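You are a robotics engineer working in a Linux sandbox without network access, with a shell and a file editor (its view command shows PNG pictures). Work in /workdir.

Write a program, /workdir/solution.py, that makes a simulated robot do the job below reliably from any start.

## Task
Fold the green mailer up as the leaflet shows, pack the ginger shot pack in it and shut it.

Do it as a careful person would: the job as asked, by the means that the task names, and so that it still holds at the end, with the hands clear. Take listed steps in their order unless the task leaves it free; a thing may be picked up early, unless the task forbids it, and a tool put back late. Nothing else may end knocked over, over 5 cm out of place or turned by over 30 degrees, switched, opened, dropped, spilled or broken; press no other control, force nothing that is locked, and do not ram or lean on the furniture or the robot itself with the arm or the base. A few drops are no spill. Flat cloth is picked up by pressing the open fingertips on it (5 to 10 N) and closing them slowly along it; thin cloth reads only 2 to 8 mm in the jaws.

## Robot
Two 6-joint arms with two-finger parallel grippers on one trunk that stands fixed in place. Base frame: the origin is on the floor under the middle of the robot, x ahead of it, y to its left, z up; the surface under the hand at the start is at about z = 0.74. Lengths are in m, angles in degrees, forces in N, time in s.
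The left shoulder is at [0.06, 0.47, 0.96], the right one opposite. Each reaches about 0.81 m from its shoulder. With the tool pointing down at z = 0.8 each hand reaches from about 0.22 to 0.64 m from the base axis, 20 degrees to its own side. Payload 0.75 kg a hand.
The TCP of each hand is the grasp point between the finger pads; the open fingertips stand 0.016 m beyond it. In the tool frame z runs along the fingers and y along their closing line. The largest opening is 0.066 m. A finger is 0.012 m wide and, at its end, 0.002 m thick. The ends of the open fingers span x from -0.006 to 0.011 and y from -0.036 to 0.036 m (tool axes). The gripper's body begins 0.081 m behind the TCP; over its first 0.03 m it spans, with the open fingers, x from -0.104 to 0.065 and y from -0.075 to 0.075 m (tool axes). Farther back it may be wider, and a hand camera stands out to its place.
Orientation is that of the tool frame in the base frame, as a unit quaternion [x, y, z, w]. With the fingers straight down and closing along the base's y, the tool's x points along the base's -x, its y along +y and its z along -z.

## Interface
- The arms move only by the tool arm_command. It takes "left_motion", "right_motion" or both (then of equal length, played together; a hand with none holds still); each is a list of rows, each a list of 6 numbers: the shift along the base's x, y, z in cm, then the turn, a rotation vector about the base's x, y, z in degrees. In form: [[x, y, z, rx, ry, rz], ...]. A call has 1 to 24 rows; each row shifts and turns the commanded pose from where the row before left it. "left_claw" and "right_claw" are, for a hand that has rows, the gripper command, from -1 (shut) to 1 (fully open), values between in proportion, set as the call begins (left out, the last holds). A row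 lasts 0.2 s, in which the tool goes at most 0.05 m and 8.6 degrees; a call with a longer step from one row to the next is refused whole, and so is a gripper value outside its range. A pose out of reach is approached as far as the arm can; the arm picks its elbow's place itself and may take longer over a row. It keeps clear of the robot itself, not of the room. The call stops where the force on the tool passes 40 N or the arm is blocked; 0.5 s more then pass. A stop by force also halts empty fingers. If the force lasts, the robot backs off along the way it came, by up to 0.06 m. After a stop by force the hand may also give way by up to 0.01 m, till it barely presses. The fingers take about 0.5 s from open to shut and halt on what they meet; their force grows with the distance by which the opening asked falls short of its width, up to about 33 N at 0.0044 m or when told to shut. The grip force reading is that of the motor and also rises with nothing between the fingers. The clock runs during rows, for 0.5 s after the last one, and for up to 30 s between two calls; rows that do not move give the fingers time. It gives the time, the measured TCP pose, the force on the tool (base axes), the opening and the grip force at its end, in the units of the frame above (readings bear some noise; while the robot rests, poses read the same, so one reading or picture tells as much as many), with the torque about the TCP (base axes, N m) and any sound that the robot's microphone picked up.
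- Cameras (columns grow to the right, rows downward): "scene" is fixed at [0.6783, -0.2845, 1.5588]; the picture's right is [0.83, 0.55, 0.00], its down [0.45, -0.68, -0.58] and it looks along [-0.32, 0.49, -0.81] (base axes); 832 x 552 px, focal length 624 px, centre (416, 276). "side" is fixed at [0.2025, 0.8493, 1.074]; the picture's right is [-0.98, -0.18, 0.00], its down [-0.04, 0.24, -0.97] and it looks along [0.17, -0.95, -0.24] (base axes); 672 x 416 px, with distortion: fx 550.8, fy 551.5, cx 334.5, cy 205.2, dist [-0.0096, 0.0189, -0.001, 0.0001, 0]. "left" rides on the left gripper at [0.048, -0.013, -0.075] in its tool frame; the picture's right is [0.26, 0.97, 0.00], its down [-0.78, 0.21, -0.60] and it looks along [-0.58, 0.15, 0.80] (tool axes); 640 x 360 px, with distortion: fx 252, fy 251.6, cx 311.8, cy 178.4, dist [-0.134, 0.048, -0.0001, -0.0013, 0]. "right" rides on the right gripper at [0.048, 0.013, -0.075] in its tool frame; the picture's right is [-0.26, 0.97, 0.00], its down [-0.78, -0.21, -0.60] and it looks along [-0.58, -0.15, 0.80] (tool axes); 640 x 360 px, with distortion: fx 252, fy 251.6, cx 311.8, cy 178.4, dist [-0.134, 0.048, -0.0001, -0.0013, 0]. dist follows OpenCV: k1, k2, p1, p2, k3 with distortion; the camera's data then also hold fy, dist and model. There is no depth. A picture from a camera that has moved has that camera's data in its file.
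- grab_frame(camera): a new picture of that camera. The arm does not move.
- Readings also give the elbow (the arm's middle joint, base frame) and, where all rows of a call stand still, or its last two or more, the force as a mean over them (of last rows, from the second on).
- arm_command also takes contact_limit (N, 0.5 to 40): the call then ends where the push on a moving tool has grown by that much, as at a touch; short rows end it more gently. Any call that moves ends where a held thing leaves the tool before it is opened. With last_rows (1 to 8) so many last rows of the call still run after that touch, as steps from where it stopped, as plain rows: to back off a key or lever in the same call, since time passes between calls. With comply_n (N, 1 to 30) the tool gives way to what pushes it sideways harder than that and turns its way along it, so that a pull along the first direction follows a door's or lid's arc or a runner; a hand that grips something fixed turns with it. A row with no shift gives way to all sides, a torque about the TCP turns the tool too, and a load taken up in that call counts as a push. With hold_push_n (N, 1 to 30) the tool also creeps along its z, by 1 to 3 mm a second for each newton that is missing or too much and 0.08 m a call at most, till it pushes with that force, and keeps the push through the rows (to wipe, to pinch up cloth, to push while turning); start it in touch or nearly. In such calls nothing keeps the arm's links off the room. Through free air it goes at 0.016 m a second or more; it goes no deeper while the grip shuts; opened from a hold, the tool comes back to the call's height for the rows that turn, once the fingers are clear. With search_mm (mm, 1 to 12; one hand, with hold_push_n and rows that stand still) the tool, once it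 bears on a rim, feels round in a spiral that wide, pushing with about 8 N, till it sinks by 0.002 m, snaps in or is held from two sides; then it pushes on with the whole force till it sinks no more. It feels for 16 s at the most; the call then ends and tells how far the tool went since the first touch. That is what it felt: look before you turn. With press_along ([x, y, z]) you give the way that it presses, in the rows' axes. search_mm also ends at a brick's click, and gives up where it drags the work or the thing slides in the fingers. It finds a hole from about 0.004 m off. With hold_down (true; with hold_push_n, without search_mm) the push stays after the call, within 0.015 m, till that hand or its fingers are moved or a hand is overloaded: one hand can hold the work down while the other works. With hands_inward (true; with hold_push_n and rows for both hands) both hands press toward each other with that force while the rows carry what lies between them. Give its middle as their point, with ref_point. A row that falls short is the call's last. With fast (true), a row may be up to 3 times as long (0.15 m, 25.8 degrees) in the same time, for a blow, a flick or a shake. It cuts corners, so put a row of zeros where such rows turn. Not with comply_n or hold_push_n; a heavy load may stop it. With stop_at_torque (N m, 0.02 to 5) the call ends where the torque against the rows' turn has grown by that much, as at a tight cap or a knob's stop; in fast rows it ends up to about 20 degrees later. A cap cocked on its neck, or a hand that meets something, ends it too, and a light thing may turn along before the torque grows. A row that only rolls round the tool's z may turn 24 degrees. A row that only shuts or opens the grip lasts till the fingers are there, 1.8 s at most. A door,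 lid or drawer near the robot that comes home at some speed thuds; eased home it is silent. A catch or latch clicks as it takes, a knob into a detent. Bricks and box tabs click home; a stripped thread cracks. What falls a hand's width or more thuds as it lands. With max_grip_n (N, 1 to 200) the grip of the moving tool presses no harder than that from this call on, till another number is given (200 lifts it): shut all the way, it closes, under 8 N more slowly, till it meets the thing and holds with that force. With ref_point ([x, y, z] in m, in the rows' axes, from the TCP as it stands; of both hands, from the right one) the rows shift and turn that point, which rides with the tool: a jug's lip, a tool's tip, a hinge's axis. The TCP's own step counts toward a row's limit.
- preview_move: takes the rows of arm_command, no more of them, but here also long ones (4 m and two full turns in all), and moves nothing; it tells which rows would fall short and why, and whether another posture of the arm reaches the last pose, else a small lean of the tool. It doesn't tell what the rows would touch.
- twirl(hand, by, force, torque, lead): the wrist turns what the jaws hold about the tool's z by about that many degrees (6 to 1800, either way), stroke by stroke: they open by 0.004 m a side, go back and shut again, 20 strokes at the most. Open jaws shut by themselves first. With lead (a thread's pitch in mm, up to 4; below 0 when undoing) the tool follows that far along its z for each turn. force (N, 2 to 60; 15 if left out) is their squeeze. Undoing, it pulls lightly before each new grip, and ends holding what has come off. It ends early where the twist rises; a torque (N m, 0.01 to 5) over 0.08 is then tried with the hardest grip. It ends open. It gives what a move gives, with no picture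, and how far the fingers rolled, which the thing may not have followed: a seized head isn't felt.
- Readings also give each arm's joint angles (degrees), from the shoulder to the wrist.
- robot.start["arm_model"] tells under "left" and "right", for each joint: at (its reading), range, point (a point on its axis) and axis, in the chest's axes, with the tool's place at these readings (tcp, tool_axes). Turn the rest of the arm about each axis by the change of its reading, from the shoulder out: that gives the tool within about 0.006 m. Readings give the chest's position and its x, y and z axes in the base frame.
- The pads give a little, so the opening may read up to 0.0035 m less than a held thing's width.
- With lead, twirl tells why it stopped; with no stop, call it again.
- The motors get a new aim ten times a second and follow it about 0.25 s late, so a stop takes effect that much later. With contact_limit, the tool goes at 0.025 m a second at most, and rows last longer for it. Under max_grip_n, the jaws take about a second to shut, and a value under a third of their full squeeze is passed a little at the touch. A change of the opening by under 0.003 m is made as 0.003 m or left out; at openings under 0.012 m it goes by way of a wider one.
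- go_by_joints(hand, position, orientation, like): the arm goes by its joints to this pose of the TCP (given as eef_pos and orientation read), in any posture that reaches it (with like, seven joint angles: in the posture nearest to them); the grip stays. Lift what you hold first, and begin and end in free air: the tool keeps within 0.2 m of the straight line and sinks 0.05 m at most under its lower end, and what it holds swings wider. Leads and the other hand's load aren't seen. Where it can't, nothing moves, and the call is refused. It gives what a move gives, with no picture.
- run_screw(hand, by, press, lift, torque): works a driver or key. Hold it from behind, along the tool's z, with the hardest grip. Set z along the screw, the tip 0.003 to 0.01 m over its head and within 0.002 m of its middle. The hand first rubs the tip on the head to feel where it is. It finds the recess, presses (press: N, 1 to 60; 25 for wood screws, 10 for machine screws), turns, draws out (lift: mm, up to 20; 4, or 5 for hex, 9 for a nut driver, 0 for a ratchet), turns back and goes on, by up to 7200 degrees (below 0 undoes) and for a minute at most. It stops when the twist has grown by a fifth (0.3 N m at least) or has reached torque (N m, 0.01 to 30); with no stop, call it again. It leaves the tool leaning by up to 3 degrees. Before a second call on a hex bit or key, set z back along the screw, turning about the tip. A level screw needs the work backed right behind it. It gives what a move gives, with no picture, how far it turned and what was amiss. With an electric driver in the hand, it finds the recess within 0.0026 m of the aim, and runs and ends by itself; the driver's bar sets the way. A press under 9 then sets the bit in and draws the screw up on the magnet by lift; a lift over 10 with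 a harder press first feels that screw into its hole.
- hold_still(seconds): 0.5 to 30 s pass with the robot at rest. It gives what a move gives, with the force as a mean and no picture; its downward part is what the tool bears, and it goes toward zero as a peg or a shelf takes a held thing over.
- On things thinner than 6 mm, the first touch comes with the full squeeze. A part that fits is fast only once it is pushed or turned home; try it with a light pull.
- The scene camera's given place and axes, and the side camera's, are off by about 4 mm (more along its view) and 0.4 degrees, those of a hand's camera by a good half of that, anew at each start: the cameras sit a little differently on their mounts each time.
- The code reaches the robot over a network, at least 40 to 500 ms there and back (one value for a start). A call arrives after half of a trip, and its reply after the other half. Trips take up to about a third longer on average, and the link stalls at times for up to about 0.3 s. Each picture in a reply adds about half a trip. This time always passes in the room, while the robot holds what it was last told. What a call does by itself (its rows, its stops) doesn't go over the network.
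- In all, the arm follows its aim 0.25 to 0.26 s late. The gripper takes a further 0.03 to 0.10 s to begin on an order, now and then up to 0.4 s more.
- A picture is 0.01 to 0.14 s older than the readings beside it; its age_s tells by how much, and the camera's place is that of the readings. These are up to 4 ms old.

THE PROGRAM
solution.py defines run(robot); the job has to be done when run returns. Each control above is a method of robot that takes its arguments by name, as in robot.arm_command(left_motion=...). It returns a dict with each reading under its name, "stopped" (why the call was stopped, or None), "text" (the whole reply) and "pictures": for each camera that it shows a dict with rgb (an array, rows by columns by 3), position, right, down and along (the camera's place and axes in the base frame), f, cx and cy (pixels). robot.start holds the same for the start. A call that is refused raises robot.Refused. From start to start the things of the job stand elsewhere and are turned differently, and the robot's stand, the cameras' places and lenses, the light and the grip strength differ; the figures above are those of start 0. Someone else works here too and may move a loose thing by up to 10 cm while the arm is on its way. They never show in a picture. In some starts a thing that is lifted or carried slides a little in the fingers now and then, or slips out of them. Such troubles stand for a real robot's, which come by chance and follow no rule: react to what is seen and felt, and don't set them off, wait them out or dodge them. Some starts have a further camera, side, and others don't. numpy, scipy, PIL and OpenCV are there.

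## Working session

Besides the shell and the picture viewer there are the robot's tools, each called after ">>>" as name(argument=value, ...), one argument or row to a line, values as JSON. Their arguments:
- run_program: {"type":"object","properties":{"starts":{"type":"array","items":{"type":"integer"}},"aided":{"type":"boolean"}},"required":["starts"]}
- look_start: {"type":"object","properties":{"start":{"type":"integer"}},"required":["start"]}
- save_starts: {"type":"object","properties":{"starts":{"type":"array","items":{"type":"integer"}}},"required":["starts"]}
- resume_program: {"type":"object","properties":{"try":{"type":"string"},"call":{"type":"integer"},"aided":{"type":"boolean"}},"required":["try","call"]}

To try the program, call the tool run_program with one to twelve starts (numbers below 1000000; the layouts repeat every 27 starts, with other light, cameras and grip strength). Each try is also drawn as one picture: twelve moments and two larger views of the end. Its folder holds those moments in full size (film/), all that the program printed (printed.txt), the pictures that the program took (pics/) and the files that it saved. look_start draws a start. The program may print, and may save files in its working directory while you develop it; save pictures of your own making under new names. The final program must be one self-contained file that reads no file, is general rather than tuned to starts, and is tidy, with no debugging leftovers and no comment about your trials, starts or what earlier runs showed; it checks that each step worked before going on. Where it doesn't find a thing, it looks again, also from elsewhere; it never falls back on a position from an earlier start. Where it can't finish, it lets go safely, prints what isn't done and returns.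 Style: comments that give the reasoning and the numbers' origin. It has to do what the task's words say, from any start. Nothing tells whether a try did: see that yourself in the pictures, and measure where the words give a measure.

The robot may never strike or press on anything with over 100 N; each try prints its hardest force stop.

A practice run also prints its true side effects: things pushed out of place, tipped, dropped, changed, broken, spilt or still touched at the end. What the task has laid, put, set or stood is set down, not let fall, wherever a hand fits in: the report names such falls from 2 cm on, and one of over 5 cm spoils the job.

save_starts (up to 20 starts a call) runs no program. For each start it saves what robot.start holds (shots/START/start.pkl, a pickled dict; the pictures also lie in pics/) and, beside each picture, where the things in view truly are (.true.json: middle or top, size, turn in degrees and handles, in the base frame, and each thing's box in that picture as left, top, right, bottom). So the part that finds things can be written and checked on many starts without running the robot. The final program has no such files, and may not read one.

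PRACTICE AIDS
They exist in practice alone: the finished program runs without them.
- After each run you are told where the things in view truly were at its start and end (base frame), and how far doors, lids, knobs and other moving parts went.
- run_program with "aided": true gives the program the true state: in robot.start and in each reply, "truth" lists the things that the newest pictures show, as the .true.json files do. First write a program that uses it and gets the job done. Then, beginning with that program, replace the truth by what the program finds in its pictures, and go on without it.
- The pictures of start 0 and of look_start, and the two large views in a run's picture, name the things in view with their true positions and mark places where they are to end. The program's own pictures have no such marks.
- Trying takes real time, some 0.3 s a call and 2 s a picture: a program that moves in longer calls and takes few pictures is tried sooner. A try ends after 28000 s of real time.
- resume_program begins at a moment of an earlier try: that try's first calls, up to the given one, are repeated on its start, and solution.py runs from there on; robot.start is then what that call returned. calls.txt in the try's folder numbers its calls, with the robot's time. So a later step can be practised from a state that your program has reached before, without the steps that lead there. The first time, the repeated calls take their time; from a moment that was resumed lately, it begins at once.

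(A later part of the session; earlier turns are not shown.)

>>> run_program(
  starts=[166,172,211,219,235,240,239,227,258,245,268,252],
  aided=true,
)

```text
start 166: the program ran to its end; ended at 1281 s after 695 calls; force stops 0; side effects: none; picture: runs/083_start166/film.png
truly, at the start (base frame, m): green mailer middle [0.274, -0.063, 0.741], turned -94.0 degrees; ginger shot pack middle [0.568, -0.273, 0.758], turned 27.0 degrees; green mailer inside top [0.278, -0.064, 0.743], turned -94.0 degrees; pineapple cube middle [0.36, -0.375, 0.764], turned -111.0 degrees; kale wad middle [0.431, -0.35, 0.764], turned -85.0 degrees; pineapple cube middle [0.355, -0.435, 0.764], turned -97.0 degrees; kale wad middle [0.427, -0.407, 0.764], turned -98.0 degrees; green mailer right inner wall middle [0.263, -0.23, 0.741], turned to 0.0 degrees (shut 90.0, open 0.0); green mailer right wall top middle [0.265, -0.203, 0.741], turned to 0.0 degrees (shut 90.0, open 0.0); green mailer right back ear middle [0.342, -0.176, 0.741], turned to 0.0 degrees (shut 90.0, open 0.0); small chopping board middle [0.395, -0.435, 0.746], turned -90.0 degrees; green mailer right outer wall middle [0.267, -0.176, 0.741], turned to 0.0 degrees (shut 90.0, open 0.0); kale wad middle [0.435, -0.465, 0.764], turned -110.0 degrees; green mailer right lid wing middle [0.42, -0.168, 0.741], turned to 0.0 degrees (shut 90.0, open 0.0); pineapple cube middle [0.363, -0.497, 0.764], turned -95.0 degrees; green mailer left outer wall middle [0.282, 0.049, 0.741], turned to -0.0 degrees (shut 90.0, open 0.0)
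truly, at the end (base frame, m): green mailer middle [0.356, -0.003, 0.741], turned -97.0 degrees; ginger shot pack middle [0.36, -0.004, 0.761], turned 83.0 degrees; green mailer inside top [0.36, -0.004, 0.743], turned -97.0 degrees; green mailer right wall top middle [0.346, -0.088, 0.789], turned to 93.3 degrees (shut 90.0, open 0.0); green mailer left wall top middle [0.365, 0.081, 0.789], turned to 91.6 degrees (shut 90.0, open 0.0); green mailer right outer wall middle [0.346, -0.091, 0.766], turned to 89.4 degrees (shut 90.0, open 0.0); green mailer right back ear middle [0.375, -0.091, 0.764], turned to 89.5 degrees (shut 90.0, open 0.0); green mailer left outer wall middle [0.366, 0.085, 0.766], turned to 89.4 degrees (shut 90.0, open 0.0); green mailer left front ear middle [0.335, 0.085, 0.764], turned to 89.4 degrees (shut 90.0, open 0.0); green mailer right inner wall middle [0.346, -0.084, 0.765], turned to 85.8 degrees (shut 90.0, open 0.0); green mailer right lid wing middle [0.347, -0.076, 0.77], turned to 103.1 degrees (shut 90.0, open 0.0); green mailer right front ear middle [0.316, -0.084, 0.764], turned to 89.4 degrees (shut 90.0, open 0.0); green mailer left inner wall middle [0.365, 0.078, 0.766], turned to 87.5 degrees (shut 90.0, open 0.0); green mailer left lid wing middle [0.364, 0.07, 0.77], turned to 101.9 degrees (shut 90.0, open 0.0); green mailer left back ear middle [0.394, 0.078, 0.764], turned to 89.4 degrees (shut 90.0, open 0.0); kale wad middle [0.431, -0.35, 0.764], turned -85.0 degrees
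truly, parts that move: green mailer right inner wall turns from 90 (shut) to 0 (open) degrees: 0 at the start, 0 to 107.9 on the way, 85.8 at the end; green mailer right wall top turns from 90 (shut) to 0 (open) degrees: 0 at the start, -0.2 to 97.9 on the way, 93.3 at the end; green mailer right back ear turns from 90 (shut) to 0 (open) degrees: 0 at the start, -16.3 to 149.3 on the way, 89.5 at the end; green mailer right outer wall turns from 90 (shut) to 0 (open) degrees: 0 at the start, -0.1 to 90.5 on the way, 89.4 at the end; green mailer right lid wing turns from 90 (shut) to 0 (open) degrees: 0 at the start, 0 to 172 on the way, 103.1 at the end; green mailer left outer wall turns from 90 (shut) to 0 (open) degrees: -0 at the start, -0 to 90.6 on the way, 89.4 at the end; green mailer right front ear turns from 90 (shut) to 0 (open) degrees: -0 at the start, -11.5 to 147.3 on the way, 89.4 at the end; green mailer back wall turns from 90 (shut) to 0 (open) degrees: -0 at the start, -0 to 143.5 on the way, 91.2 at the end

start 172: the program ran to its end; ended at 1237 s after 671 calls; force stops 0; side effects: none; picture: runs/083_start172/film.png
truly, at the start (base frame, m): green mailer middle [0.326, 0.103, 0.741], turned -68.0 degrees; ginger shot pack middle [0.427, -0.116, 0.758], turned 15.0 degrees; green mailer inside top [0.33, 0.104, 0.743], turned -68.0 degrees; green mailer left back ear middle [0.357, 0.23, 0.741], turned to 0.0 degrees (shut 90.0, open 0.0); green mailer back wall middle [0.397, 0.131, 0.741], turned to -0.0 degrees (shut 90.0, open 0.0); green mailer right inner wall middle [0.387, -0.052, 0.741], turned to 0.0 degrees (shut 90.0, open 0.0); green mailer left lid wing middle [0.434, 0.246, 0.741], turned to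 0.0 degrees (shut 90.0, open 0.0); green mailer left outer wall middle [0.285, 0.207, 0.741], turned to -0.0 degrees (shut 90.0, open 0.0); green mailer right front ear middle [0.296, -0.025, 0.741], turned to -0.0 degrees (shut 90.0, open 0.0); green mailer right wall top middle [0.378, -0.027, 0.741], turned to 0.0 degrees (shut 90.0, open 0.0); green mailer left wall top middle [0.275, 0.233, 0.741], turned to 0.0 degrees (shut 90.0, open 0.0); green mailer lid middle [0.467, 0.158, 0.741], turned to -0.0 degrees (shut 90.0, open 0.0); green mailer right outer wall middle [0.368, -0.002, 0.741], turned to 0.0 degrees (shut 90.0, open 0.0); green mailer left inner wall middle [0.265, 0.258, 0.741], turned to 0.0 degrees (shut 90.0, open 0.0); green mailer left front ear middle [0.217, 0.175, 0.741], turned to -0.0 degrees (shut 90.0, open 0.0); kale wad middle [0.381, -0.3, 0.764], turned -85.0 degrees
truly, at the end (base frame, m): green mailer middle [0.356, 0.003, 0.741], turned -100.0 degrees; ginger shot pack middle [0.359, 0.001, 0.761], turned 81.0 degrees; green mailer inside top [0.36, 0.002, 0.743], turned -100.0 degrees; green mailer right wall top middle [0.341, -0.081, 0.789], turned to 93.8 degrees (shut 90.0, open 0.0); kale wad middle [0.381, -0.3, 0.764], turned -85.0 degrees; green mailer left wall top middle [0.371, 0.087, 0.789], turned to 93.6 degrees (shut 90.0, open 0.0); green mailer right outer wall middle [0.34, -0.084, 0.766], turned to 89.4 degrees (shut 90.0, open 0.0); green mailer left front ear middle [0.341, 0.092, 0.764], turned to 89.4 degrees (shut 90.0, open 0.0); green mailer left outer wall middle [0.371, 0.09, 0.766], turned to 89.4 degrees (shut 90.0, open 0.0); green mailer right back ear middle [0.37, -0.086, 0.764], turned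 to 89.5 degrees (shut 90.0, open 0.0); pineapple cube middle [0.31, -0.325, 0.764], turned -111.0 degrees; green mailer right inner wall middle [0.342, -0.077, 0.765], turned to 85.4 degrees (shut 90.0, open 0.0); green mailer left inner wall middle [0.37, 0.083, 0.765], turned to 85.5 degrees (shut 90.0, open 0.0); green mailer right lid wing middle [0.343, -0.069, 0.77], turned to 103.2 degrees (shut 90.0, open 0.0); green mailer left lid wing middle [0.369, 0.075, 0.77], turned to 101.9 degrees (shut 90.0, open 0.0); green mailer right front ear middle [0.311, -0.075, 0.764], turned to 89.4 degrees (shut 90.0, open 0.0)
truly, parts that move: green mailer left back ear turns from 90 (shut) to 0 (open) degrees: 0 at the start, -20.8 to 146.6 on the way, 89.5 at the end; green mailer back wall turns from 90 (shut) to 0 (open) degrees: -0 at the start, -0 to 145.3 on the way, 91.3 at the end; green mailer right inner wall turns from 90 (shut) to 0 (open) degrees: 0 at the start, 0 to 108.1 on the way, 85.4 at the end; green mailer left lid wing turns from 90 (shut) to 0 (open) degrees: 0 at the start, 0 to 172 on the way, 101.9 at the end; green mailer left outer wall turns from 90 (shut) to 0 (open) degrees: -0 at the start, -0 to 90.6 on the way, 89.4 at the end; green mailer right front ear turns from 90 (shut) to 0 (open) degrees: -0 at the start, -8.4 to 144.6 on the way, 89.4 at the end; green mailer right wall top turns from 90 (shut) to 0 (open) degrees: 0 at the start, -0.2 to 98.8 on the way, 93.8 at the end; green mailer left wall top turns from 90 (shut) to 0 (open) degrees: 0 at the start, 0 to 98.6 on the way, 93.6 at the end

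start 211: the program ran to its end; ended at 1371 s after 705 calls; force stops 0; side effects: none; picture: runs/083_start211/film.png
truly, at the start (base frame, m): green mailer middle [0.4, 0.157, 0.741], turned -63.0 degrees; ginger shot pack middle [0.391, -0.134, 0.758], turned -171.0 degrees; green mailer inside top [0.404, 0.158, 0.743], turned -63.0 degrees; green mailer right front ear middle [0.381, 0.027, 0.741], turned to -0.0 degrees (shut 90.0, open 0.0); green mailer left outer wall middle [0.35, 0.257, 0.741], turned to -0.0 degrees (shut 90.0, open 0.0); green mailer left wall top middle [0.337, 0.282, 0.741], turned to 0.0 degrees (shut 90.0, open 0.0); green mailer left front ear middle [0.285, 0.219, 0.741], turned to -0.0 degrees (shut 90.0, open 0.0); green mailer left back ear middle [0.419, 0.286, 0.741], turned to 0.0 degrees (shut 90.0, open 0.0); green mailer left inner wall middle [0.325, 0.306, 0.741], turned to 0.0 degrees (shut 90.0, open 0.0); green mailer front wall middle [0.332, 0.122, 0.741], turned to 0.0 degrees (shut 90.0, open 0.0); green mailer right inner wall middle [0.475, 0.008, 0.741], turned to 0.0 degrees (shut 90.0, open 0.0); green mailer right wall top middle [0.463, 0.032, 0.741], turned to 0.0 degrees (shut 90.0, open 0.0); green mailer back wall middle [0.469, 0.191, 0.741], turned to -0.0 degrees (shut 90.0, open 0.0); green mailer right outer wall middle [0.45, 0.056, 0.741], turned to -0.0 degrees (shut 90.0, open 0.0); green mailer left lid wing middle [0.494, 0.309, 0.741], turned to 0.0 degrees (shut 90.0, open 0.0); kale wad middle [0.431, -0.25, 0.764], turned -85.0 degrees
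truly, at the end (base frame, m): green mailer middle [0.36, 0.0, 0.741], turned -93.0 degrees; ginger shot pack middle [0.357, 0.003, 0.761], turned -92.0 degrees; green mailer inside top [0.364, 0.0, 0.743], turned -93.0 degrees; pineapple cube middle [0.36, -0.275, 0.764], turned -111.0 degrees; kale wad middle [0.431, -0.25, 0.764], turned -85.0 degrees; green mailer right wall top middle [0.356, -0.085, 0.789], turned to 93.2 degrees (shut 90.0, open 0.0); green mailer left wall top middle [0.364, 0.085, 0.789], turned to 89.9 degrees (shut 90.0, open 0.0); green mailer right outer wall middle [0.356, -0.088, 0.766], turned to 89.4 degrees (shut 90.0, open 0.0); green mailer left outer wall middle [0.364, 0.089, 0.766], turned to 89.4 degrees (shut 90.0, open 0.0); green mailer right inner wall middle [0.356, -0.081, 0.766], turned to 85.9 degrees (shut 90.0, open 0.0); green mailer right back ear middle [0.385, -0.086, 0.763], turned to 89.5 degrees (shut 90.0, open 0.0); green mailer left front ear middle [0.334, 0.087, 0.764], turned to 89.4 degrees (shut 90.0, open 0.0); kale wad middle [0.427, -0.307, 0.764], turned -98.0 degrees; green mailer right front ear middle [0.326, -0.083, 0.764], turned to 89.4 degrees (shut 90.0, open 0.0); green mailer right lid wing middle [0.356, -0.073, 0.77], turned to 103.2 degrees (shut 90.0, open 0.0); green mailer left inner wall middle [0.364, 0.082, 0.766], turned to 89.2 degrees (shut 90.0, open 0.0)
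truly, parts that move: green mailer right front ear turns from 90 (shut) to 0 (open) degrees: -0 at the start, -18.1 to 150.1 on the way, 89.4 at the end; green mailer left outer wall turns from 90 (shut) to 0 (open) degrees: -0 at the start, -0 to 90.6 on the way, 89.4 at the end; green mailer left wall top turns from 90 (shut) to 0 (open) degrees: 0 at the start, 0 to 99.9 on the way, 89.9 at the end; green mailer left front ear turns from 90 (shut) to 0 (open) degrees: -0 at the start, -18.1 to 146.1 on the way, 89.4 at the end; green mailer left back ear turns from 90 (shut) to 0 (open) degrees: 0 at the start, -12.1 to 147.6 on the way, 89.5 at the end; green mailer left inner wall turns from 90 (shut) to 0 (open) degrees: 0 at the start, 0 to 108.2 on the way, 89.2 at the end; green mailer front wall turns from 90 (shut) to 0 (open) degrees: 0 at the start, 0 to 142.6 on the way, 89 at the end; green mailer right inner wall turns from 90 (shut) to 0 (open) degrees: 0 at the start, 0 to 109.7 on the way, 85.9 at the end
While laying the blank out: the right hand has not got to where it was sent.

start 219: the program ran to its end; ended at 1420 s after 639 calls; force stops 0; side effects: none; picture: runs/083_start219/film.png
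truly, at the start (base frame, m): green mailer middle [0.289, -0.012, 0.741], turned -79.0 degrees; ginger shot pack middle [0.495, -0.178, 0.758], turned -51.0 degrees; green mailer inside top [0.293, -0.012, 0.743], turned -79.0 degrees; green mailer left back ear middle [0.343, 0.107, 0.741], turned to 0.0 degrees (shut 90.0, open 0.0); green mailer left outer wall middle [0.268, 0.098, 0.741], turned to -0.0 degrees (shut 90.0, open 0.0); green mailer left wall top middle [0.263, 0.125, 0.741], turned to 0.0 degrees (shut 90.0, open 0.0); green mailer left lid wing middle [0.422, 0.109, 0.741], turned to 0.0 degrees (shut 90.0, open 0.0); green mailer left inner wall middle [0.258, 0.151, 0.741], turned to 0.0 degrees (shut 90.0, open 0.0); green mailer back wall middle [0.364, 0.002, 0.741], turned to -0.0 degrees (shut 90.0, open 0.0); green mailer lid middle [0.438, 0.016, 0.741], turned to -0.0 degrees (shut 90.0, open 0.0); green mailer left front ear middle [0.195, 0.079, 0.741], turned to -0.0 degrees (shut 90.0, open 0.0); kale wad middle [0.431, -0.3, 0.764], turned -85.0 degrees; pineapple cube middle [0.36, -0.325, 0.764], turned -111.0 degrees; green mailer right inner wall middle [0.321, -0.176, 0.741], turned to 0.0 degrees (shut 90.0, open 0.0); green mailer right wall top middle [0.315, -0.15, 0.741], turned to 0.0 degrees (shut 90.0, open 0.0); green mailer front wall middle [0.214, -0.027, 0.741], turned to 0.0 degrees (shut 90.0, open 0.0)
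truly, at the end (base frame, m): green mailer middle [0.356, -0.002, 0.741], turned -97.0 degrees; ginger shot pack middle [0.359, -0.002, 0.761], turned -97.0 degrees; green mailer inside top [0.36, -0.002, 0.743], turned -97.0 degrees; green mailer right wall top middle [0.346, -0.086, 0.789], turned to 93.1 degrees (shut 90.0, open 0.0); green mailer left wall top middle [0.367, 0.083, 0.789], turned to 93.7 degrees (shut 90.0, open 0.0); green mailer right outer wall middle [0.345, -0.09, 0.766], turned to 89.4 degrees (shut 90.0, open 0.0); pineapple cube middle [0.36, -0.325, 0.764], turned -111.0 degrees; green mailer right back ear middle [0.375, -0.09, 0.764], turned to 89.5 degrees (shut 90.0, open 0.0); green mailer left front ear middle [0.337, 0.086, 0.764], turned to 89.4 degrees (shut 90.0, open 0.0); green mailer left outer wall middle [0.367, 0.086, 0.766], turned to 89.4 degrees (shut 90.0, open 0.0); green mailer right inner wall middle [0.346, -0.083, 0.766], turned to 86.0 degrees (shut 90.0, open 0.0); kale wad middle [0.431, -0.3, 0.764], turned -85.0 degrees; green mailer right lid wing middle [0.347, -0.074, 0.77], turned to 103.4 degrees (shut 90.0, open 0.0); green mailer right front ear middle [0.316, -0.082, 0.764], turned to 89.4 degrees (shut 90.0, open 0.0); green mailer left inner wall middle [0.366, 0.079, 0.765], turned to 85.5 degrees (shut 90.0, open 0.0); green mailer left lid wing middle [0.365, 0.071, 0.77], turned to 102.2 degrees (shut 90.0, open 0.0)
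truly, parts that move: green mailer left back ear turns from 90 (shut) to 0 (open) degrees: 0 at the start, -11.9 to 146.1 on the way, 89.5 at the end; green mailer left outer wall turns from 90 (shut) to 0 (open) degrees: -0 at the start, -0 to 90.6 on the way, 89.4 at the end; green mailer left wall top turns from 90 (shut) to 0 (open) degrees: 0 at the start, 0 to 99.9 on the way, 93.7 at the end; green mailer left lid wing turns from 90 (shut) to 0 (open) degrees: 0 at the start, 0 to 172 on the way, 102.2 at the end; green mailer left inner wall turns from 90 (shut) to 0 (open) degrees: 0 at the start, 0 to 99.8 on the way, 85.5 at the end; green mailer back wall turns from 90 (shut) to 0 (open) degrees: -0 at the start, -0 to 141.7 on the way, 91.2 at the end; green mailer lid turns from 90 (shut) to 0 (open) degrees: -0 at the start, -1.9 to 91.5 on the way, 91.5 at the end; green mailer left front ear turns from 90 (shut) to 0 (open) degrees: -0 at the start, -17.7 to 145.7 on the way, 89.4 at the end

start 235: the program ran to its end; ended at 1187 s after 666 calls; force stops 0; side effects: none; picture: runs/083_start235/film.png
truly, at the start (base frame, m): green mailer middle [0.396, 0.204, 0.741], turned -75.0 degrees; ginger shot pack middle [0.509, -0.064, 0.758], turned 122.0 degrees; green mailer inside top [0.4, 0.205, 0.743], turned -75.0 degrees; small mixer base middle [0.375, -0.625, 0.758], turned -90.0 degrees; drying rest middle [0.415, -0.74, 0.747], turned -90.0 degrees; travel blender motor middle [0.535, -0.49, 0.791], turned -90.0 degrees; ginger nub middle [0.481, -0.37, 0.763], turned -82.0 degrees; green mailer left inner wall middle [0.352, 0.364, 0.741], turned to 0.0 degrees (shut 90.0, open 0.0); green mailer left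 back ear middle [0.44, 0.327, 0.741], turned to 0.0 degrees (shut 90.0, open 0.0); green mailer left wall top middle [0.359, 0.338, 0.741], turned to 0.0 degrees (shut 90.0, open 0.0); pineapple cube middle [0.413, -0.347, 0.764], turned -95.0 degrees; green mailer left outer wall middle [0.366, 0.312, 0.741], turned to -0.0 degrees (shut 90.0, open 0.0); green mailer left lid wing middle [0.518, 0.335, 0.741], turned to 0.0 degrees (shut 90.0, open 0.0); green mailer left front ear middle [0.295, 0.287, 0.741], turned to -0.0 degrees (shut 90.0, open 0.0); green mailer back wall middle [0.47, 0.224, 0.741], turned to -0.0 degrees (shut 90.0, open 0.0); kale wad middle [0.485, -0.315, 0.764], turned -110.0 degrees
truly, at the end (base frame, m): green mailer middle [0.356, 0.003, 0.741], turned -95.0 degrees; ginger shot pack middle [0.356, 0.004, 0.761], turned -94.0 degrees; green mailer inside top [0.36, 0.003, 0.743], turned -95.0 degrees; pineapple cube middle [0.409, -0.225, 0.764], turned -111.0 degrees; green mailer left wall top middle [0.363, 0.088, 0.789], turned to 90.6 degrees (shut 90.0, open 0.0); green mailer right wall top middle [0.349, -0.082, 0.789], turned to 93.0 degrees (shut 90.0, open 0.0); pineapple cube middle [0.404, -0.285, 0.764], turned -97.0 degrees; green mailer right outer wall middle [0.349, -0.085, 0.766], turned to 89.4 degrees (shut 90.0, open 0.0); green mailer left outer wall middle [0.363, 0.091, 0.766], turned to 89.4 degrees (shut 90.0, open 0.0); green mailer left front ear middle [0.333, 0.09, 0.764], turned to 89.4 degrees (shut 90.0, open 0.0); green mailer left inner wall middle [0.363, 0.084, 0.766], turned to 88.5 degrees (shut 90.0, open 0.0); green mailer right inner wall middle [0.349, -0.078, 0.766], turned to 86.1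 degrees (shut 90.0, open 0.0); green mailer right back ear middle [0.378, -0.084, 0.763], turned to 89.5 degrees (shut 90.0, open 0.0); green mailer right front ear middle [0.319, -0.079, 0.764], turned to 89.4 degrees (shut 90.0, open 0.0); green mailer left lid wing middle [0.362, 0.076, 0.77], turned to 101.4 degrees (shut 90.0, open 0.0); green mailer right lid wing middle [0.35, -0.07, 0.77], turned to 102.7 degrees (shut 90.0, open 0.0)
truly, parts that move: green mailer left inner wall turns from 90 (shut) to 0 (open) degrees: 0 at the start, 0 to 100.2 on the way, 88.5 at the end; green mailer left back ear turns from 90 (shut) to 0 (open) degrees: 0 at the start, -11 to 148.1 on the way, 89.5 at the end; green mailer left wall top turns from 90 (shut) to 0 (open) degrees: 0 at the start, 0 to 99.3 on the way, 90.6 at the end; green mailer left outer wall turns from 90 (shut) to 0 (open) degrees: -0 at the start, -0 to 90.6 on the way, 89.4 at the end; green mailer left lid wing turns from 90 (shut) to 0 (open) degrees: 0 at the start, 0 to 172 on the way, 101.4 at the end; green mailer left front ear turns from 90 (shut) to 0 (open) degrees: -0 at the start, -9.6 to 143 on the way, 89.4 at the end; green mailer back wall turns from 90 (shut) to 0 (open) degrees: -0 at the start, -0 to 141.3 on the way, 91.5 at the end; green mailer front wall turns from 90 (shut) to 0 (open) degrees: 0 at the start, 0 to 139.1 on the way, 89 at the end
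While putting the pack in: the pack has slipped out of the fingers.

start 240: the program ran to its end; ended at 1121 s after 633 calls; force stops 0; side effects: none; picture: runs/083_start240/film.png
truly, at the start (base frame, m): green mailer middle [0.367, 0.115, 0.741], turned -74.0 degrees; ginger shot pack middle [0.508, -0.115, 0.758], turned 46.0 degrees; green mailer inside top [0.371, 0.116, 0.743], turned -74.0 degrees; green mailer left back ear middle [0.411, 0.239, 0.741], turned to 0.0 degrees (shut 90.0, open 0.0); green mailer left lid wing middle [0.489, 0.247, 0.741], turned to 0.0 degrees (shut 90.0, open 0.0); green mailer left outer wall middle [0.337, 0.224, 0.741], turned to -0.0 degrees (shut 90.0, open 0.0); green mailer left wall top middle [0.329, 0.25, 0.741], turned to 0.0 degrees (shut 90.0, open 0.0); green mailer left inner wall middle [0.322, 0.276, 0.741], turned to 0.0 degrees (shut 90.0, open 0.0); green mailer back wall middle [0.441, 0.136, 0.741], turned to -0.0 degrees (shut 90.0, open 0.0); green mailer lid middle [0.513, 0.156, 0.741], turned to -0.0 degrees (shut 90.0, open 0.0); green mailer right inner wall middle [0.412, -0.045, 0.741], turned to 0.0 degrees (shut 90.0, open 0.0); green mailer right front ear middle [0.323, -0.009, 0.741], turned to -0.0 degrees (shut 90.0, open 0.0); green mailer right wall top middle [0.405, -0.02, 0.741], turned to 0.0 degrees (shut 90.0, open 0.0); green mailer left front ear middle [0.266, 0.199, 0.741], turned to -0.0 degrees (shut 90.0, open 0.0); pineapple cube middle [0.41, -0.275, 0.764], turned -111.0 degrees; green mailer right outer wall middle [0.397, 0.007, 0.741], turned to 0.0 degrees (shut 90.0, open 0.0)
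truly, at the end (base frame, m): green mailer middle [0.362, 0.009, 0.741], turned -94.0 degrees; ginger shot pack middle [0.368, 0.01, 0.761], turned 85.0 degrees; green mailer inside top [0.366, 0.008, 0.743], turned -94.0 degrees; green mailer left wall top middle [0.368, 0.094, 0.79], turned to 86.1 degrees (shut 90.0, open 0.0); green mailer right wall top middle [0.355, -0.076, 0.789], turned to 91.6 degrees (shut 90.0, open 0.0); pineapple cube middle [0.415, -0.277, 0.764], turned -106.0 degrees; green mailer right outer wall middle [0.355, -0.08, 0.766], turned to 89.4 degrees (shut 90.0, open 0.0); green mailer left outer wall middle [0.368, 0.097, 0.766], turned to 89.4 degrees (shut 90.0, open 0.0); green mailer left front ear middle [0.338, 0.096, 0.764], turned to 89.4 degrees (shut 90.0, open 0.0); green mailer left inner wall middle [0.368, 0.09, 0.766], turned to 93.1 degrees (shut 90.0, open 0.0); green mailer right inner wall middle [0.355, -0.072, 0.766], turned to 87.5 degrees (shut 90.0, open 0.0); green mailer right back ear middle [0.384, -0.078, 0.764], turned to 89.5 degrees (shut 90.0, open 0.0); green mailer right front ear middle [0.325, -0.074, 0.764], turned to 89.4 degrees (shut 90.0, open 0.0); green mailer left lid wing middle [0.367, 0.082, 0.77], turned to 101.9 degrees (shut 90.0, open 0.0); green mailer right lid wing middle [0.356, -0.064, 0.77], turned to 103.4 degrees (shut 90.0, open 0.0); green mailer left back ear middle [0.397, 0.091, 0.764], turned to 89.5 degrees (shut 90.0, open 0.0)
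truly, parts that move: green mailer left back ear turns from 90 (shut) to 0 (open) degrees: 0 at the start, -24.9 to 147.8 on the way, 89.5 at the end; green mailer left lid wing turns from 90 (shut) to 0 (open) degrees: 0 at the start, 0 to 172 on the way, 101.9 at the end; green mailer left outer wall turns from 90 (shut) to 0 (open) degrees: -0 at the start, -0 to 90.6 on the way, 89.4 at the end; green mailer left wall top turns from 90 (shut) to 0 (open) degrees: 0 at the start, 0 to 99.5 on the way, 86.1 at the end; green mailer left inner wall turns from 90 (shut) to 0 (open) degrees: 0 at the start, 0 to 99.9 on the way, 93.1 at the end; green mailer back wall turns from 90 (shut) to 0 (open) degrees: -0 at the start, -0 to 146.8 on the way, 91.3 at the end; green mailer lid turns from 90 (shut) to 0 (open) degrees: -0 at the start, -2 to 91.3 on the way, 91.3 at the end; green mailer right inner wall turns from 90 (shut) to 0 (open) degrees: 0 at the start, 0 to 104.2 on the way, 87.5 at the end
While putting the pack in: the pack has slipped out of the fingers.

start 239: the program ran to its end; ended at 1113 s after 615 calls; force stops 0; side effects: none; picture: runs/083_start239/film.png
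truly, at the start (base frame, m): green mailer middle [0.337, 0.075, 0.741], turned -98.0 degrees; ginger shot pack middle [0.486, -0.222, 0.758], turned -104.0 degrees; green mailer inside top [0.341, 0.074, 0.743], turned -98.0 degrees; small mixer base middle [0.325, -0.775, 0.758], turned -90.0 degrees; green mailer left outer wall middle [0.352, 0.186, 0.741], turned to -0.0 degrees (shut 90.0, open 0.0); green mailer front wall middle [0.261, 0.085, 0.741], turned to 0.0 degrees (shut 90.0, open 0.0); green mailer left front ear middle [0.276, 0.191, 0.741], turned to -0.0 degrees (shut 90.0, open 0.0); green mailer left wall top middle [0.355, 0.213, 0.741], turned to 0.0 degrees (shut 90.0, open 0.0); green mailer back wall middle [0.413, 0.064, 0.741], turned to -0.0 degrees (shut 90.0, open 0.0); travel blender motor middle [0.485, -0.64, 0.791], turned -90.0 degrees; green mailer left back ear middle [0.425, 0.171, 0.741], turned to 0.0 degrees (shut 90.0, open 0.0); green mailer left inner wall middle [0.359, 0.24, 0.741], turned to 0.0 degrees (shut 90.0, open 0.0); green mailer right outer wall middle [0.322, -0.037, 0.741], turned to 0.0 degrees (shut 90.0, open 0.0); green mailer lid middle [0.487, 0.054, 0.741], turned to -0.0 degrees (shut 90.0, open 0.0); green mailer left lid wing middle [0.501, 0.147, 0.741], turned to 0.0 degrees (shut 90.0, open 0.0); green mailer right front ear middle [0.248, -0.022, 0.741], turned to -0.0 degrees (shut 90.0, open 0.0)
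truly, at the end (base frame, m): green mailer middle [0.358, 0.001, 0.741], turned -97.0 degrees; ginger shot pack middle [0.36, 0.0, 0.761], turned -97.0 degrees; green mailer inside top [0.362, 0.0, 0.743], turned -97.0 degrees; green mailer right wall top middle [0.348, -0.084, 0.789], turned to 92.9 degrees (shut 90.0, open 0.0); green mailer left wall top middle [0.368, 0.085, 0.79], turned to 88.7 degrees (shut 90.0, open 0.0); green mailer right outer wall middle [0.347, -0.087, 0.766], turned to 89.4 degrees (shut 90.0, open 0.0); green mailer left front ear middle [0.338, 0.089, 0.764], turned to 89.4 degrees (shut 90.0, open 0.0); green mailer left outer wall middle [0.369, 0.088, 0.766], turned to 89.4 degrees (shut 90.0, open 0.0); green mailer right back ear middle [0.377, -0.088, 0.764], turned to 89.5 degrees (shut 90.0, open 0.0); green mailer right inner wall middle [0.348, -0.08, 0.766], turned to 86.2 degrees (shut 90.0, open 0.0); green mailer left inner wall middle [0.368, 0.081, 0.766], turned to 90.4 degrees (shut 90.0, open 0.0); green mailer right lid wing middle [0.349, -0.072, 0.77], turned to 103.3 degrees (shut 90.0, open 0.0); green mailer right front ear middle [0.318, -0.08, 0.764], turned to 89.4 degrees (shut 90.0, open 0.0); green mailer left lid wing middle [0.367, 0.074, 0.77], turned to 101.7 degrees (shut 90.0, open 0.0); green mailer left back ear middle [0.397, 0.081, 0.764], turned to 89.5 degrees (shut 90.0, open 0.0); kale wad middle [0.431, -0.35, 0.764], turned -85.0 degrees
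truly, parts that move: green mailer left outer wall turns from 90 (shut) to 0 (open) degrees: -0 at the start, -0 to 90.6 on the way, 89.4 at the end; green mailer front wall turns from 90 (shut) to 0 (open) degrees: 0 at the start, 0 to 138.1 on the way, 89.2 at the end; green mailer left front ear turns from 90 (shut) to 0 (open) degrees: -0 at the start, -7.5 to 144.4 on the way, 89.4 at the end; green mailer left wall top turns from 90 (shut) to 0 (open) degrees: 0 at the start, 0 to 99 on the way, 88.7 at the end; green mailer back wall turns from 90 (shut) to 0 (open) degrees: -0 at the start, -0 to 147.8 on the way, 91.4 at the end; green mailer left back ear turns from 90 (shut) to 0 (open) degrees: 0 at the start, -27.8 to 145.3 on the way, 89.5 at the end; green mailer left inner wall turns from 90 (shut) to 0 (open) degrees: 0 at the start, 0 to 100.1 on the way, 90.4 at the end; green mailer right outer wall turns from 90 (shut) to 0 (open) degrees: 0 at the start, 0 to 90.6 on the way, 89.4 at the end

start 227: the program ran to its end; ended at 1260 s after 644 calls; force stops 0; side effects: none; picture: runs/083_start227/film.png
truly, at the start (base frame, m): green mailer middle [0.383, 0.127, 0.741], turned -67.0 degrees; ginger shot pack middle [0.661, -0.172, 0.758], turned 0.0 degrees; green mailer inside top [0.387, 0.129, 0.743], turned -67.0 degrees; small mixer base middle [0.375, -0.675, 0.758], turned -90.0 degrees; green mailer left outer wall middle [0.339, 0.23, 0.741], turned to -0.0 degrees (shut 90.0, open 0.0); green mailer left back ear middle [0.41, 0.255, 0.741], turned to 0.0 degrees (shut 90.0, open 0.0); drying rest middle [0.415, -0.79, 0.747], turned -90.0 degrees; green mailer left wall top middle [0.328, 0.255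, 0.741], turned to 0.0 degrees (shut 90.0, open 0.0); green mailer back wall middle [0.454, 0.157, 0.741], turned to -0.0 degrees (shut 90.0, open 0.0); green mailer left inner wall middle [0.317, 0.28, 0.741], turned to 0.0 degrees (shut 90.0, open 0.0); green mailer left front ear middle [0.272, 0.196, 0.741], turned to -0.0 degrees (shut 90.0, open 0.0); green mailer front wall middle [0.313, 0.097, 0.741], turned to 0.0 degrees (shut 90.0, open 0.0); green mailer left lid wing middle [0.486, 0.274, 0.741], turned to 0.0 degrees (shut 90.0, open 0.0); green mailer lid middle [0.522, 0.187, 0.741], turned to -0.0 degrees (shut 90.0, open 0.0); travel blender motor middle [0.535, -0.54, 0.791], turned -90.0 degrees; green mailer right outer wall middle [0.428, 0.024, 0.741], turned to 0.0 degrees (shut 90.0, open 0.0)
truly, at the end (base frame, m): green mailer middle [0.362, 0.006, 0.741], turned -96.0 degrees; ginger shot pack middle [0.362, 0.007, 0.761], turned 83.0 degrees; green mailer inside top [0.366, 0.005, 0.743], turned -96.0 degrees; pineapple cube middle [0.41, -0.275, 0.764], turned -111.0 degrees; green mailer left wall top middle [0.372, 0.091, 0.79], turned to 88.9 degrees (shut 90.0, open 0.0); green mailer right wall top middle [0.353, -0.079, 0.789], turned to 93.3 degrees (shut 90.0, open 0.0); green mailer left outer wall middle [0.372, 0.094, 0.766], turned to 89.4 degrees (shut 90.0, open 0.0); green mailer right outer wall middle [0.352, -0.082, 0.766], turned to 89.4 degrees (shut 90.0, open 0.0); green mailer left front ear middle [0.342, 0.094, 0.764], turned to 89.4 degrees (shut 90.0, open 0.0); green mailer right back ear middle [0.382, -0.082, 0.763], turned to 89.5 degrees (shut 90.0, open 0.0); green mailer left inner wall middle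 [0.371, 0.087, 0.766], turned to 90.2 degrees (shut 90.0, open 0.0); green mailer right inner wall middle [0.353, -0.075, 0.765], turned to 85.8 degrees (shut 90.0, open 0.0); green mailer left lid wing middle [0.37, 0.079, 0.77], turned to 101.6 degrees (shut 90.0, open 0.0); green mailer right lid wing middle [0.354, -0.067, 0.77], turned to 103.4 degrees (shut 90.0, open 0.0); green mailer right front ear middle [0.322, -0.075, 0.764], turned to 89.4 degrees (shut 90.0, open 0.0); green mailer left back ear middle [0.401, 0.087, 0.763], turned to 89.5 degrees (shut 90.0, open 0.0)
truly, parts that move: green mailer left outer wall turns from 90 (shut) to 0 (open) degrees: -0 at the start, -0 to 90.6 on the way, 89.4 at the end; green mailer left back ear turns from 90 (shut) to 0 (open) degrees: 0 at the start, -19.7 to 147.4 on the way, 89.5 at the end; green mailer left wall top turns from 90 (shut) to 0 (open) degrees: 0 at the start, 0 to 100 on the way, 88.9 at the end; green mailer back wall turns from 90 (shut) to 0 (open) degrees: -0 at the start, -0 to 144.8 on the way, 91.5 at the end; green mailer left inner wall turns from 90 (shut) to 0 (open) degrees: 0 at the start, 0 to 99.7 on the way, 90.2 at the end; green mailer left front ear turns from 90 (shut) to 0 (open) degrees: -0 at the start, -11.7 to 147 on the way, 89.4 at the end; green mailer front wall turns from 90 (shut) to 0 (open) degrees: 0 at the start, 0 to 140.1 on the way, 89 at the end; green mailer left lid wing turns from 90 (shut) to 0 (open) degrees: 0 at the start, 0 to 172 on the way, 101.6 at the end
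While putting the pack in: the right hand has not got to where it was sent.

start 258: the program ran to its end; ended at 1355 s after 631 calls; force stops 0; side effects: none; picture: runs/083_start258/film.png
truly, at the start (base frame, m): green mailer middle [0.388, 0.069, 0.741], turned -118.0 degrees; ginger shot pack middle [0.48, -0.217, 0.758], turned 104.0 degrees; green mailer inside top [0.392, 0.068, 0.743], turned -118.0 degrees; green mailer front wall middle [0.321, 0.106, 0.741], turned to 0.0 degrees (shut 90.0, open 0.0); green mailer left front ear middle [0.373, 0.2, 0.741], turned to -0.0 degrees (shut 90.0, open 0.0); green mailer left outer wall middle [0.441, 0.169, 0.741], turned to -0.0 degrees (shut 90.0, open 0.0); green mailer right front ear middle [0.271, 0.01, 0.741], turned to -0.0 degrees (shut 90.0, open 0.0); green mailer left wall top middle [0.454, 0.193, 0.741], turned to 0.0 degrees (shut 90.0, open 0.0); green mailer right outer wall middle [0.335, -0.03, 0.741], turned to 0.0 degrees (shut 90.0, open 0.0); green mailer back wall middle [0.456, 0.033, 0.741], turned to -0.0 degrees (shut 90.0, open 0.0); green mailer left inner wall middle [0.467, 0.216, 0.741], turned to 0.0 degrees (shut 90.0, open 0.0); green mailer left back ear middle [0.505, 0.129, 0.741], turned to 0.0 degrees (shut 90.0, open 0.0); green mailer right wall top middle [0.322, -0.054, 0.741], turned to 0.0 degrees (shut 90.0, open 0.0); green mailer right back ear middle [0.403, -0.061, 0.741], turned to 0.0 degrees (shut 90.0, open 0.0); green mailer right inner wall middle [0.309, -0.077, 0.741], turned to 0.0 degrees (shut 90.0, open 0.0); green mailer lid middle [0.521, -0.002, 0.741], turned to -0.0 degrees (shut 90.0, open 0.0)
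truly, at the end (base frame, m): green mailer middle [0.352, 0.012, 0.741], turned -99.0 degrees; ginger shot pack middle [0.348, 0.012, 0.761], turned 83.0 degrees; green mailer inside top [0.356, 0.012, 0.743], turned -99.0 degrees; green mailer left wall top middle [0.366, 0.096, 0.789], turned to 94.4 degrees (shut 90.0, open 0.0); green mailer right wall top middle [0.339, -0.072, 0.789], turned to 94.2 degrees (shut 90.0, open 0.0); green mailer left front ear middle [0.336, 0.101, 0.764], turned to 89.4 degrees (shut 90.0, open 0.0); green mailer left outer wall middle [0.366, 0.1, 0.766], turned to 89.4 degrees (shut 90.0, open 0.0); green mailer right outer wall middle [0.338, -0.075, 0.766], turned to 89.4 degrees (shut 90.0, open 0.0); green mailer right back ear middle [0.368, -0.076, 0.764], turned to 89.5 degrees (shut 90.0, open 0.0); green mailer left inner wall middle [0.365, 0.093, 0.765], turned to 84.8 degrees (shut 90.0, open 0.0); green mailer right inner wall middle [0.339, -0.068, 0.765], turned to 84.9 degrees (shut 90.0, open 0.0); green mailer left lid wing middle [0.364, 0.085, 0.77], turned to 101.8 degrees (shut 90.0, open 0.0); green mailer right lid wing middle [0.341, -0.06, 0.77], turned to 103.3 degrees (shut 90.0, open 0.0); green mailer right front ear middle [0.309, -0.067, 0.764], turned to 89.4 degrees (shut 90.0, open 0.0); green mailer left back ear middle [0.395, 0.092, 0.764], turned to 89.5 degrees (shut 90.0, open 0.0); kale wad middle [0.431, -0.35, 0.764], turned -85.0 degrees
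truly, parts that move: green mailer front wall turns from 90 (shut) to 0 (open) degrees: 0 at the start, 0 to 140.8 on the way, 89.2 at the end; green mailer left front ear turns from 90 (shut) to 0 (open) degrees: -0 at the start, -13.1 to 147.3 on the way, 89.4 at the end; green mailer left outer wall turns from 90 (shut) to 0 (open) degrees: -0 at the start, -0 to 90.6 on the way, 89.4 at the end; green mailer right front ear turns from 90 (shut) to 0 (open) degrees: -0 at the start, -13.1 to 148.9 on the way, 89.4 at the end; green mailer left wall top turns from 90 (shut) to 0 (open) degrees: 0 at the start, 0 to 99.7 on the way, 94.4 at the end; green mailer right outer wall turns from 90 (shut) to 0 (open) degrees: 0 at the start, 0 to 91 on the way, 89.4 at the end; green mailer back wall turns from 90 (shut) to 0 (open) degrees: -0 at the start, -0 to 143.4 on the way, 91.3 at the end; green mailer left inner wall turns from 90 (shut) to 0 (open) degrees: 0 at the start, 0 to 100 on the way, 84.8 at the end

start 245: the program ran to its end; ended at 1339 s after 678 calls; force stops 0; side effects: none; picture: runs/083_start245/film.png
truly, at the start (base frame, m): green mailer middle [0.34, 0.206, 0.741], turned -69.0 degrees; ginger shot pack middle [0.368, -0.099, 0.758], turned -158.0 degrees; green mailer inside top [0.344, 0.208, 0.743], turned -69.0 degrees; green mailer left back ear middle [0.372, 0.334, 0.741], turned to 0.0 degrees (shut 90.0, open 0.0); green mailer left inner wall middle [0.281, 0.362, 0.741], turned to 0.0 degrees (shut 90.0, open 0.0); green mailer left wall top middle [0.29, 0.337, 0.741], turned to 0.0 degrees (shut 90.0, open 0.0); green mailer left outer wall middle [0.3, 0.312, 0.741], turned to -0.0 degrees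 (shut 90.0, open 0.0); green mailer left lid wing middle [0.449, 0.348, 0.741], turned to 0.0 degrees (shut 90.0, open 0.0); green mailer right inner wall middle [0.399, 0.05, 0.741], turned to 0.0 degrees (shut 90.0, open 0.0); kale wad middle [0.381, -0.2, 0.764], turned -85.0 degrees; green mailer right wall top middle [0.389, 0.076, 0.741], turned to 0.0 degrees (shut 90.0, open 0.0); green mailer right front ear middle [0.307, 0.079, 0.741], turned to -0.0 degrees (shut 90.0, open 0.0); green mailer back wall middle [0.412, 0.233, 0.741], turned to -0.0 degrees (shut 90.0, open 0.0); green mailer left front ear middle [0.232, 0.28, 0.741], turned to -0.0 degrees (shut 90.0, open 0.0); green mailer right outer wall middle [0.38, 0.101, 0.741], turned to 0.0 degrees (shut 90.0, open 0.0); green mailer lid middle [0.482, 0.26, 0.741], turned to -0.0 degrees (shut 90.0, open 0.0)
truly, at the end (base frame, m): green mailer middle [0.349, 0.01, 0.741], turned -97.0 degrees; ginger shot pack middle [0.344, 0.01, 0.761], turned -95.0 degrees; green mailer inside top [0.353, 0.009, 0.743], turned -97.0 degrees; pineapple cube middle [0.31, -0.225, 0.764], turned -111.0 degrees; kale wad middle [0.381, -0.2, 0.764], turned -85.0 degrees; kale wad middle [0.377, -0.257, 0.764], turned -98.0 degrees; pineapple cube middle [0.305, -0.285, 0.764], turned -97.0 degrees; green mailer right wall top middle [0.339, -0.075, 0.789], turned to 93.5 degrees (shut 90.0, open 0.0); green mailer left wall top middle [0.359, 0.094, 0.79], turned to 84.1 degrees (shut 90.0, open 0.0); small chopping board middle [0.345, -0.285, 0.746], turned -90.0 degrees; green mailer right outer wall middle [0.339, -0.078, 0.766], turned to 89.4 degrees (shut 90.0, open 0.0); green mailer left outer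 wall middle [0.36, 0.098, 0.766], turned to 89.4 degrees (shut 90.0, open 0.0); green mailer left front ear middle [0.329, 0.098, 0.764], turned to 89.4 degrees (shut 90.0, open 0.0); kale wad middle [0.385, -0.315, 0.764], turned -110.0 degrees; green mailer right back ear middle [0.369, -0.078, 0.763], turned to 89.5 degrees (shut 90.0, open 0.0); green mailer right inner wall middle [0.34, -0.071, 0.765], turned to 85.7 degrees (shut 90.0, open 0.0)
truly, parts that move: green mailer left back ear turns from 90 (shut) to 0 (open) degrees: 0 at the start, -26.3 to 150.4 on the way, 89.5 at the end; green mailer left inner wall turns from 90 (shut) to 0 (open) degrees: 0 at the start, -8.2 to 108.6 on the way, 95 at the end; green mailer left wall top turns from 90 (shut) to 0 (open) degrees: 0 at the start, -9.7 to 99.4 on the way, 84.1 at the end; green mailer left outer wall turns from 90 (shut) to 0 (open) degrees: -0 at the start, -13.5 to 90.6 on the way, 89.4 at the end; green mailer left lid wing turns from 90 (shut) to 0 (open) degrees: 0 at the start, 0 to 172 on the way, 101.6 at the end; green mailer right inner wall turns from 90 (shut) to 0 (open) degrees: 0 at the start, 0 to 108.8 on the way, 85.7 at the end; green mailer right wall top turns from 90 (shut) to 0 (open) degrees: 0 at the start, -0.2 to 99.5 on the way, 93.5 at the end; green mailer right front ear turns from 90 (shut) to 0 (open) degrees: -0 at the start, -9.5 to 147.1 on the way, 89.4 at the end

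start 268: the program ran to its end; ended at 1129 s after 617 calls; force stops 0; side effects: tb kale1 was pushed out of place; picture: runs/083_start268/film.png
truly, at the start (base frame, m): green mailer middle [0.284, 0.126, 0.741], turned -80.0 degrees; ginger shot pack middle [0.513, -0.018, 0.758], turned 21.0 degrees; green mailer inside top [0.288, 0.127, 0.743], turned -80.0 degrees; green mailer right inner wall middle [0.314, -0.038, 0.741], turned to 0.0 degrees (shut 90.0, open 0.0); green mailer right wall top middle [0.309, -0.011, 0.741], turned to 0.0 degrees (shut 90.0, open 0.0); green mailer right outer wall middle [0.304, 0.016, 0.741], turned to 0.0 degrees (shut 90.0, open 0.0); green mailer right back ear middle [0.378, 0.034, 0.741], turned to 0.0 degrees (shut 90.0, open 0.0); green mailer left lid wing middle [0.418, 0.246, 0.741], turned to 0.0 degrees (shut 90.0, open 0.0); green mailer left back ear middle [0.339, 0.246, 0.741], turned to 0.0 degrees (shut 90.0, open 0.0); green mailer right front ear middle [0.23, 0.007, 0.741], turned to -0.0 degrees (shut 90.0, open 0.0); green mailer right lid wing middle [0.451, 0.061, 0.741], turned to 0.0 degrees (shut 90.0, open 0.0); kale wad middle [0.431, -0.2, 0.764], turned -85.0 degrees; pineapple cube middle [0.36, -0.225, 0.764], turned -111.0 degrees; green mailer left outer wall middle [0.264, 0.237, 0.741], turned to -0.0 degrees (shut 90.0, open 0.0); green mailer left wall top middle [0.259, 0.264, 0.741], turned to 0.0 degrees (shut 90.0, open 0.0); green mailer lid middle [0.433, 0.154, 0.741], turned to -0.0 degrees (shut 90.0, open 0.0)
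truly, at the end (base frame, m): green mailer middle [0.356, -0.002, 0.741], turned -95.0 degrees; ginger shot pack middle [0.36, -0.002, 0.761], turned 84.0 degrees; green mailer inside top [0.36, -0.002, 0.743], turned -95.0 degrees; pineapple cube middle [0.36, -0.225, 0.764], turned -111.0 degrees; pineapple cube middle [0.355, -0.285, 0.764], turned -97.0 degrees; kale wad middle [0.427, -0.257, 0.764], turned -98.0 degrees; green mailer left wall top middle [0.363, 0.083, 0.789], turned to 92.4 degrees (shut 90.0, open 0.0); green mailer right wall top middle [0.348, -0.087, 0.789], turned to 90.8 degrees (shut 90.0, open 0.0); small chopping board middle [0.395, -0.285, 0.746], turned -90.0 degrees; kale wad middle [0.421, -0.139, 0.752], turned -92.0 degrees; green mailer left outer wall middle [0.364, 0.086, 0.766], turned to 89.4 degrees (shut 90.0, open 0.0); green mailer right outer wall middle [0.348, -0.09, 0.766], turned to 89.4 degrees (shut 90.0, open 0.0); green mailer left front ear middle [0.333, 0.086, 0.764], turned to 89.4 degrees (shut 90.0, open 0.0); green mailer left inner wall middle [0.363, 0.079, 0.766], turned to 86.7 degrees (shut 90.0, open 0.0); green mailer right back ear middle [0.377, -0.089, 0.763], turned to 89.5 degrees (shut 90.0, open 0.0); green mailer right inner wall middle [0.348, -0.083, 0.766], turned to 88.4 degrees (shut 90.0, open 0.0)
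truly, parts that move: green mailer right inner wall turns from 90 (shut) to 0 (open) degrees: 0 at the start, 0 to 99.9 on the way, 88.4 at the end; green mailer right wall top turns from 90 (shut) to 0 (open) degrees: 0 at the start, -0.2 to 98.3 on the way, 90.8 at the end; green mailer right outer wall turns from 90 (shut) to 0 (open) degrees: 0 at the start, 0 to 90.6 on the way, 89.4 at the end; green mailer right back ear turns from 90 (shut) to 0 (open) degrees: 0 at the start, -22.5 to 150.9 on the way, 89.5 at the end; green mailer left lid wing turns from 90 (shut) to 0 (open) degrees: 0 at the start, 0 to 172 on the way, 102.1 at the end; green mailer left back ear turns from 90 (shut) to 0 (open) degrees: 0 at the start, -22.5 to 146.5 on the way, 89.5 at the end; green mailer right front ear turns from 90 (shut) to 0 (open) degrees: -0 at the start, -13.6 to 146.8 on the way, 89.4 at the end; green mailer right lid wing turns from 90 (shut) to 0 (open) degrees: 0 at the start, 0 to 172 on the way, 103.3 at the end

start 252: the program ran to its end; ended at 1211 s after 655 calls; force stops 0; side effects: none; picture: runs/083_start252/film.png
truly, at the start (base frame, m): green mailer middle [0.314, 0.214, 0.741], turned -84.0 degrees; ginger shot pack middle [0.448, -0.11, 0.758], turned -9.0 degrees; green mailer inside top [0.318, 0.215, 0.743], turned -84.0 degrees; green mailer right inner wall middle [0.332, 0.049, 0.741], turned to 0.0 degrees (shut 90.0, open 0.0); green mailer right wall top middle [0.329, 0.075, 0.741], turned to 0.0 degrees (shut 90.0, open 0.0); green mailer right outer wall middle [0.326, 0.102, 0.741], turned to -0.0 degrees (shut 90.0, open 0.0); green mailer right back ear middle [0.4, 0.115, 0.741], turned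 to 0.0 degrees (shut 90.0, open 0.0); green mailer right front ear middle [0.25, 0.099, 0.741], turned to -0.0 degrees (shut 90.0, open 0.0); kale wad middle [0.381, -0.25, 0.764], turned -85.0 degrees; green mailer left lid wing middle [0.456, 0.324, 0.741], turned to 0.0 degrees (shut 90.0, open 0.0); pineapple cube middle [0.31, -0.275, 0.764], turned -111.0 degrees; green mailer right lid wing middle [0.476, 0.137, 0.741], turned to 0.0 degrees (shut 90.0, open 0.0); green mailer left back ear middle [0.377, 0.329, 0.741], turned to 0.0 degrees (shut 90.0, open 0.0); kale wad middle [0.377, -0.307, 0.764], turned -98.0 degrees; green mailer left inner wall middle [0.296, 0.38, 0.741], turned to 0.0 degrees (shut 90.0, open 0.0); green mailer left wall top middle [0.299, 0.353, 0.741], turned to 0.0 degrees (shut 90.0, open 0.0)
truly, at the end (base frame, m): green mailer middle [0.357, 0.006, 0.741], turned -92.0 degrees; ginger shot pack middle [0.363, 0.006, 0.761], turned 86.0 degrees; green mailer inside top [0.361, 0.006, 0.743], turned -92.0 degrees; kale wad middle [0.381, -0.25, 0.764], turned -85.0 degrees; pineapple cube middle [0.31, -0.275, 0.764], turned -111.0 degrees; green mailer right wall top middle [0.353, -0.079, 0.789], turned to 93.8 degrees (shut 90.0, open 0.0); green mailer left wall top middle [0.36, 0.091, 0.79], turned to 89.0 degrees (shut 90.0, open 0.0); kale wad middle [0.377, -0.307, 0.764], turned -98.0 degrees; green mailer right outer wall middle [0.353, -0.082, 0.766], turned to 89.4 degrees (shut 90.0, open 0.0); green mailer left outer wall middle [0.361, 0.095, 0.766], turned to 89.4 degrees (shut 90.0, open 0.0); green mailer left front ear middle [0.33, 0.092, 0.764], turned to 89.4 degrees (shut 90.0, open 0.0); green mailer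 right inner wall middle [0.353, -0.075, 0.765], turned to 85.3 degrees (shut 90.0, open 0.0); green mailer left inner wall middle [0.36, 0.087, 0.766], turned to 90.2 degrees (shut 90.0, open 0.0); green mailer right back ear middle [0.383, -0.08, 0.763], turned to 89.5 degrees (shut 90.0, open 0.0); green mailer right front ear middle [0.323, -0.078, 0.764], turned to 89.4 degrees (shut 90.0, open 0.0); green mailer right lid wing middle [0.354, -0.067, 0.77], turned to 103.4 degrees (shut 90.0, open 0.0)
truly, parts that move: green mailer right inner wall turns from 90 (shut) to 0 (open) degrees: 0 at the start, 0 to 108 on the way, 85.3 at the end; green mailer right wall top turns from 90 (shut) to 0 (open) degrees: 0 at the start, -0.2 to 95 on the way, 93.8 at the end; green mailer right outer wall turns from 90 (shut) to 0 (open) degrees: -0 at the start, -0 to 90.5 on the way, 89.4 at the end; green mailer right back ear turns from 90 (shut) to 0 (open) degrees: 0 at the start, -10.5 to 151.2 on the way, 89.5 at the end; green mailer right front ear turns from 90 (shut) to 0 (open) degrees: -0 at the start, -7.8 to 147.5 on the way, 89.4 at the end; green mailer left lid wing turns from 90 (shut) to 0 (open) degrees: 0 at the start, 0 to 172 on the way, 101.5 at the end; green mailer right lid wing turns from 90 (shut) to 0 (open) degrees: 0 at the start, 0 to 172 on the way, 103.4 at the end; green mailer left back ear turns from 90 (shut) to 0 (open) degrees: 0 at the start, -10.5 to 145.4 on the way, 89.5 at the end
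```

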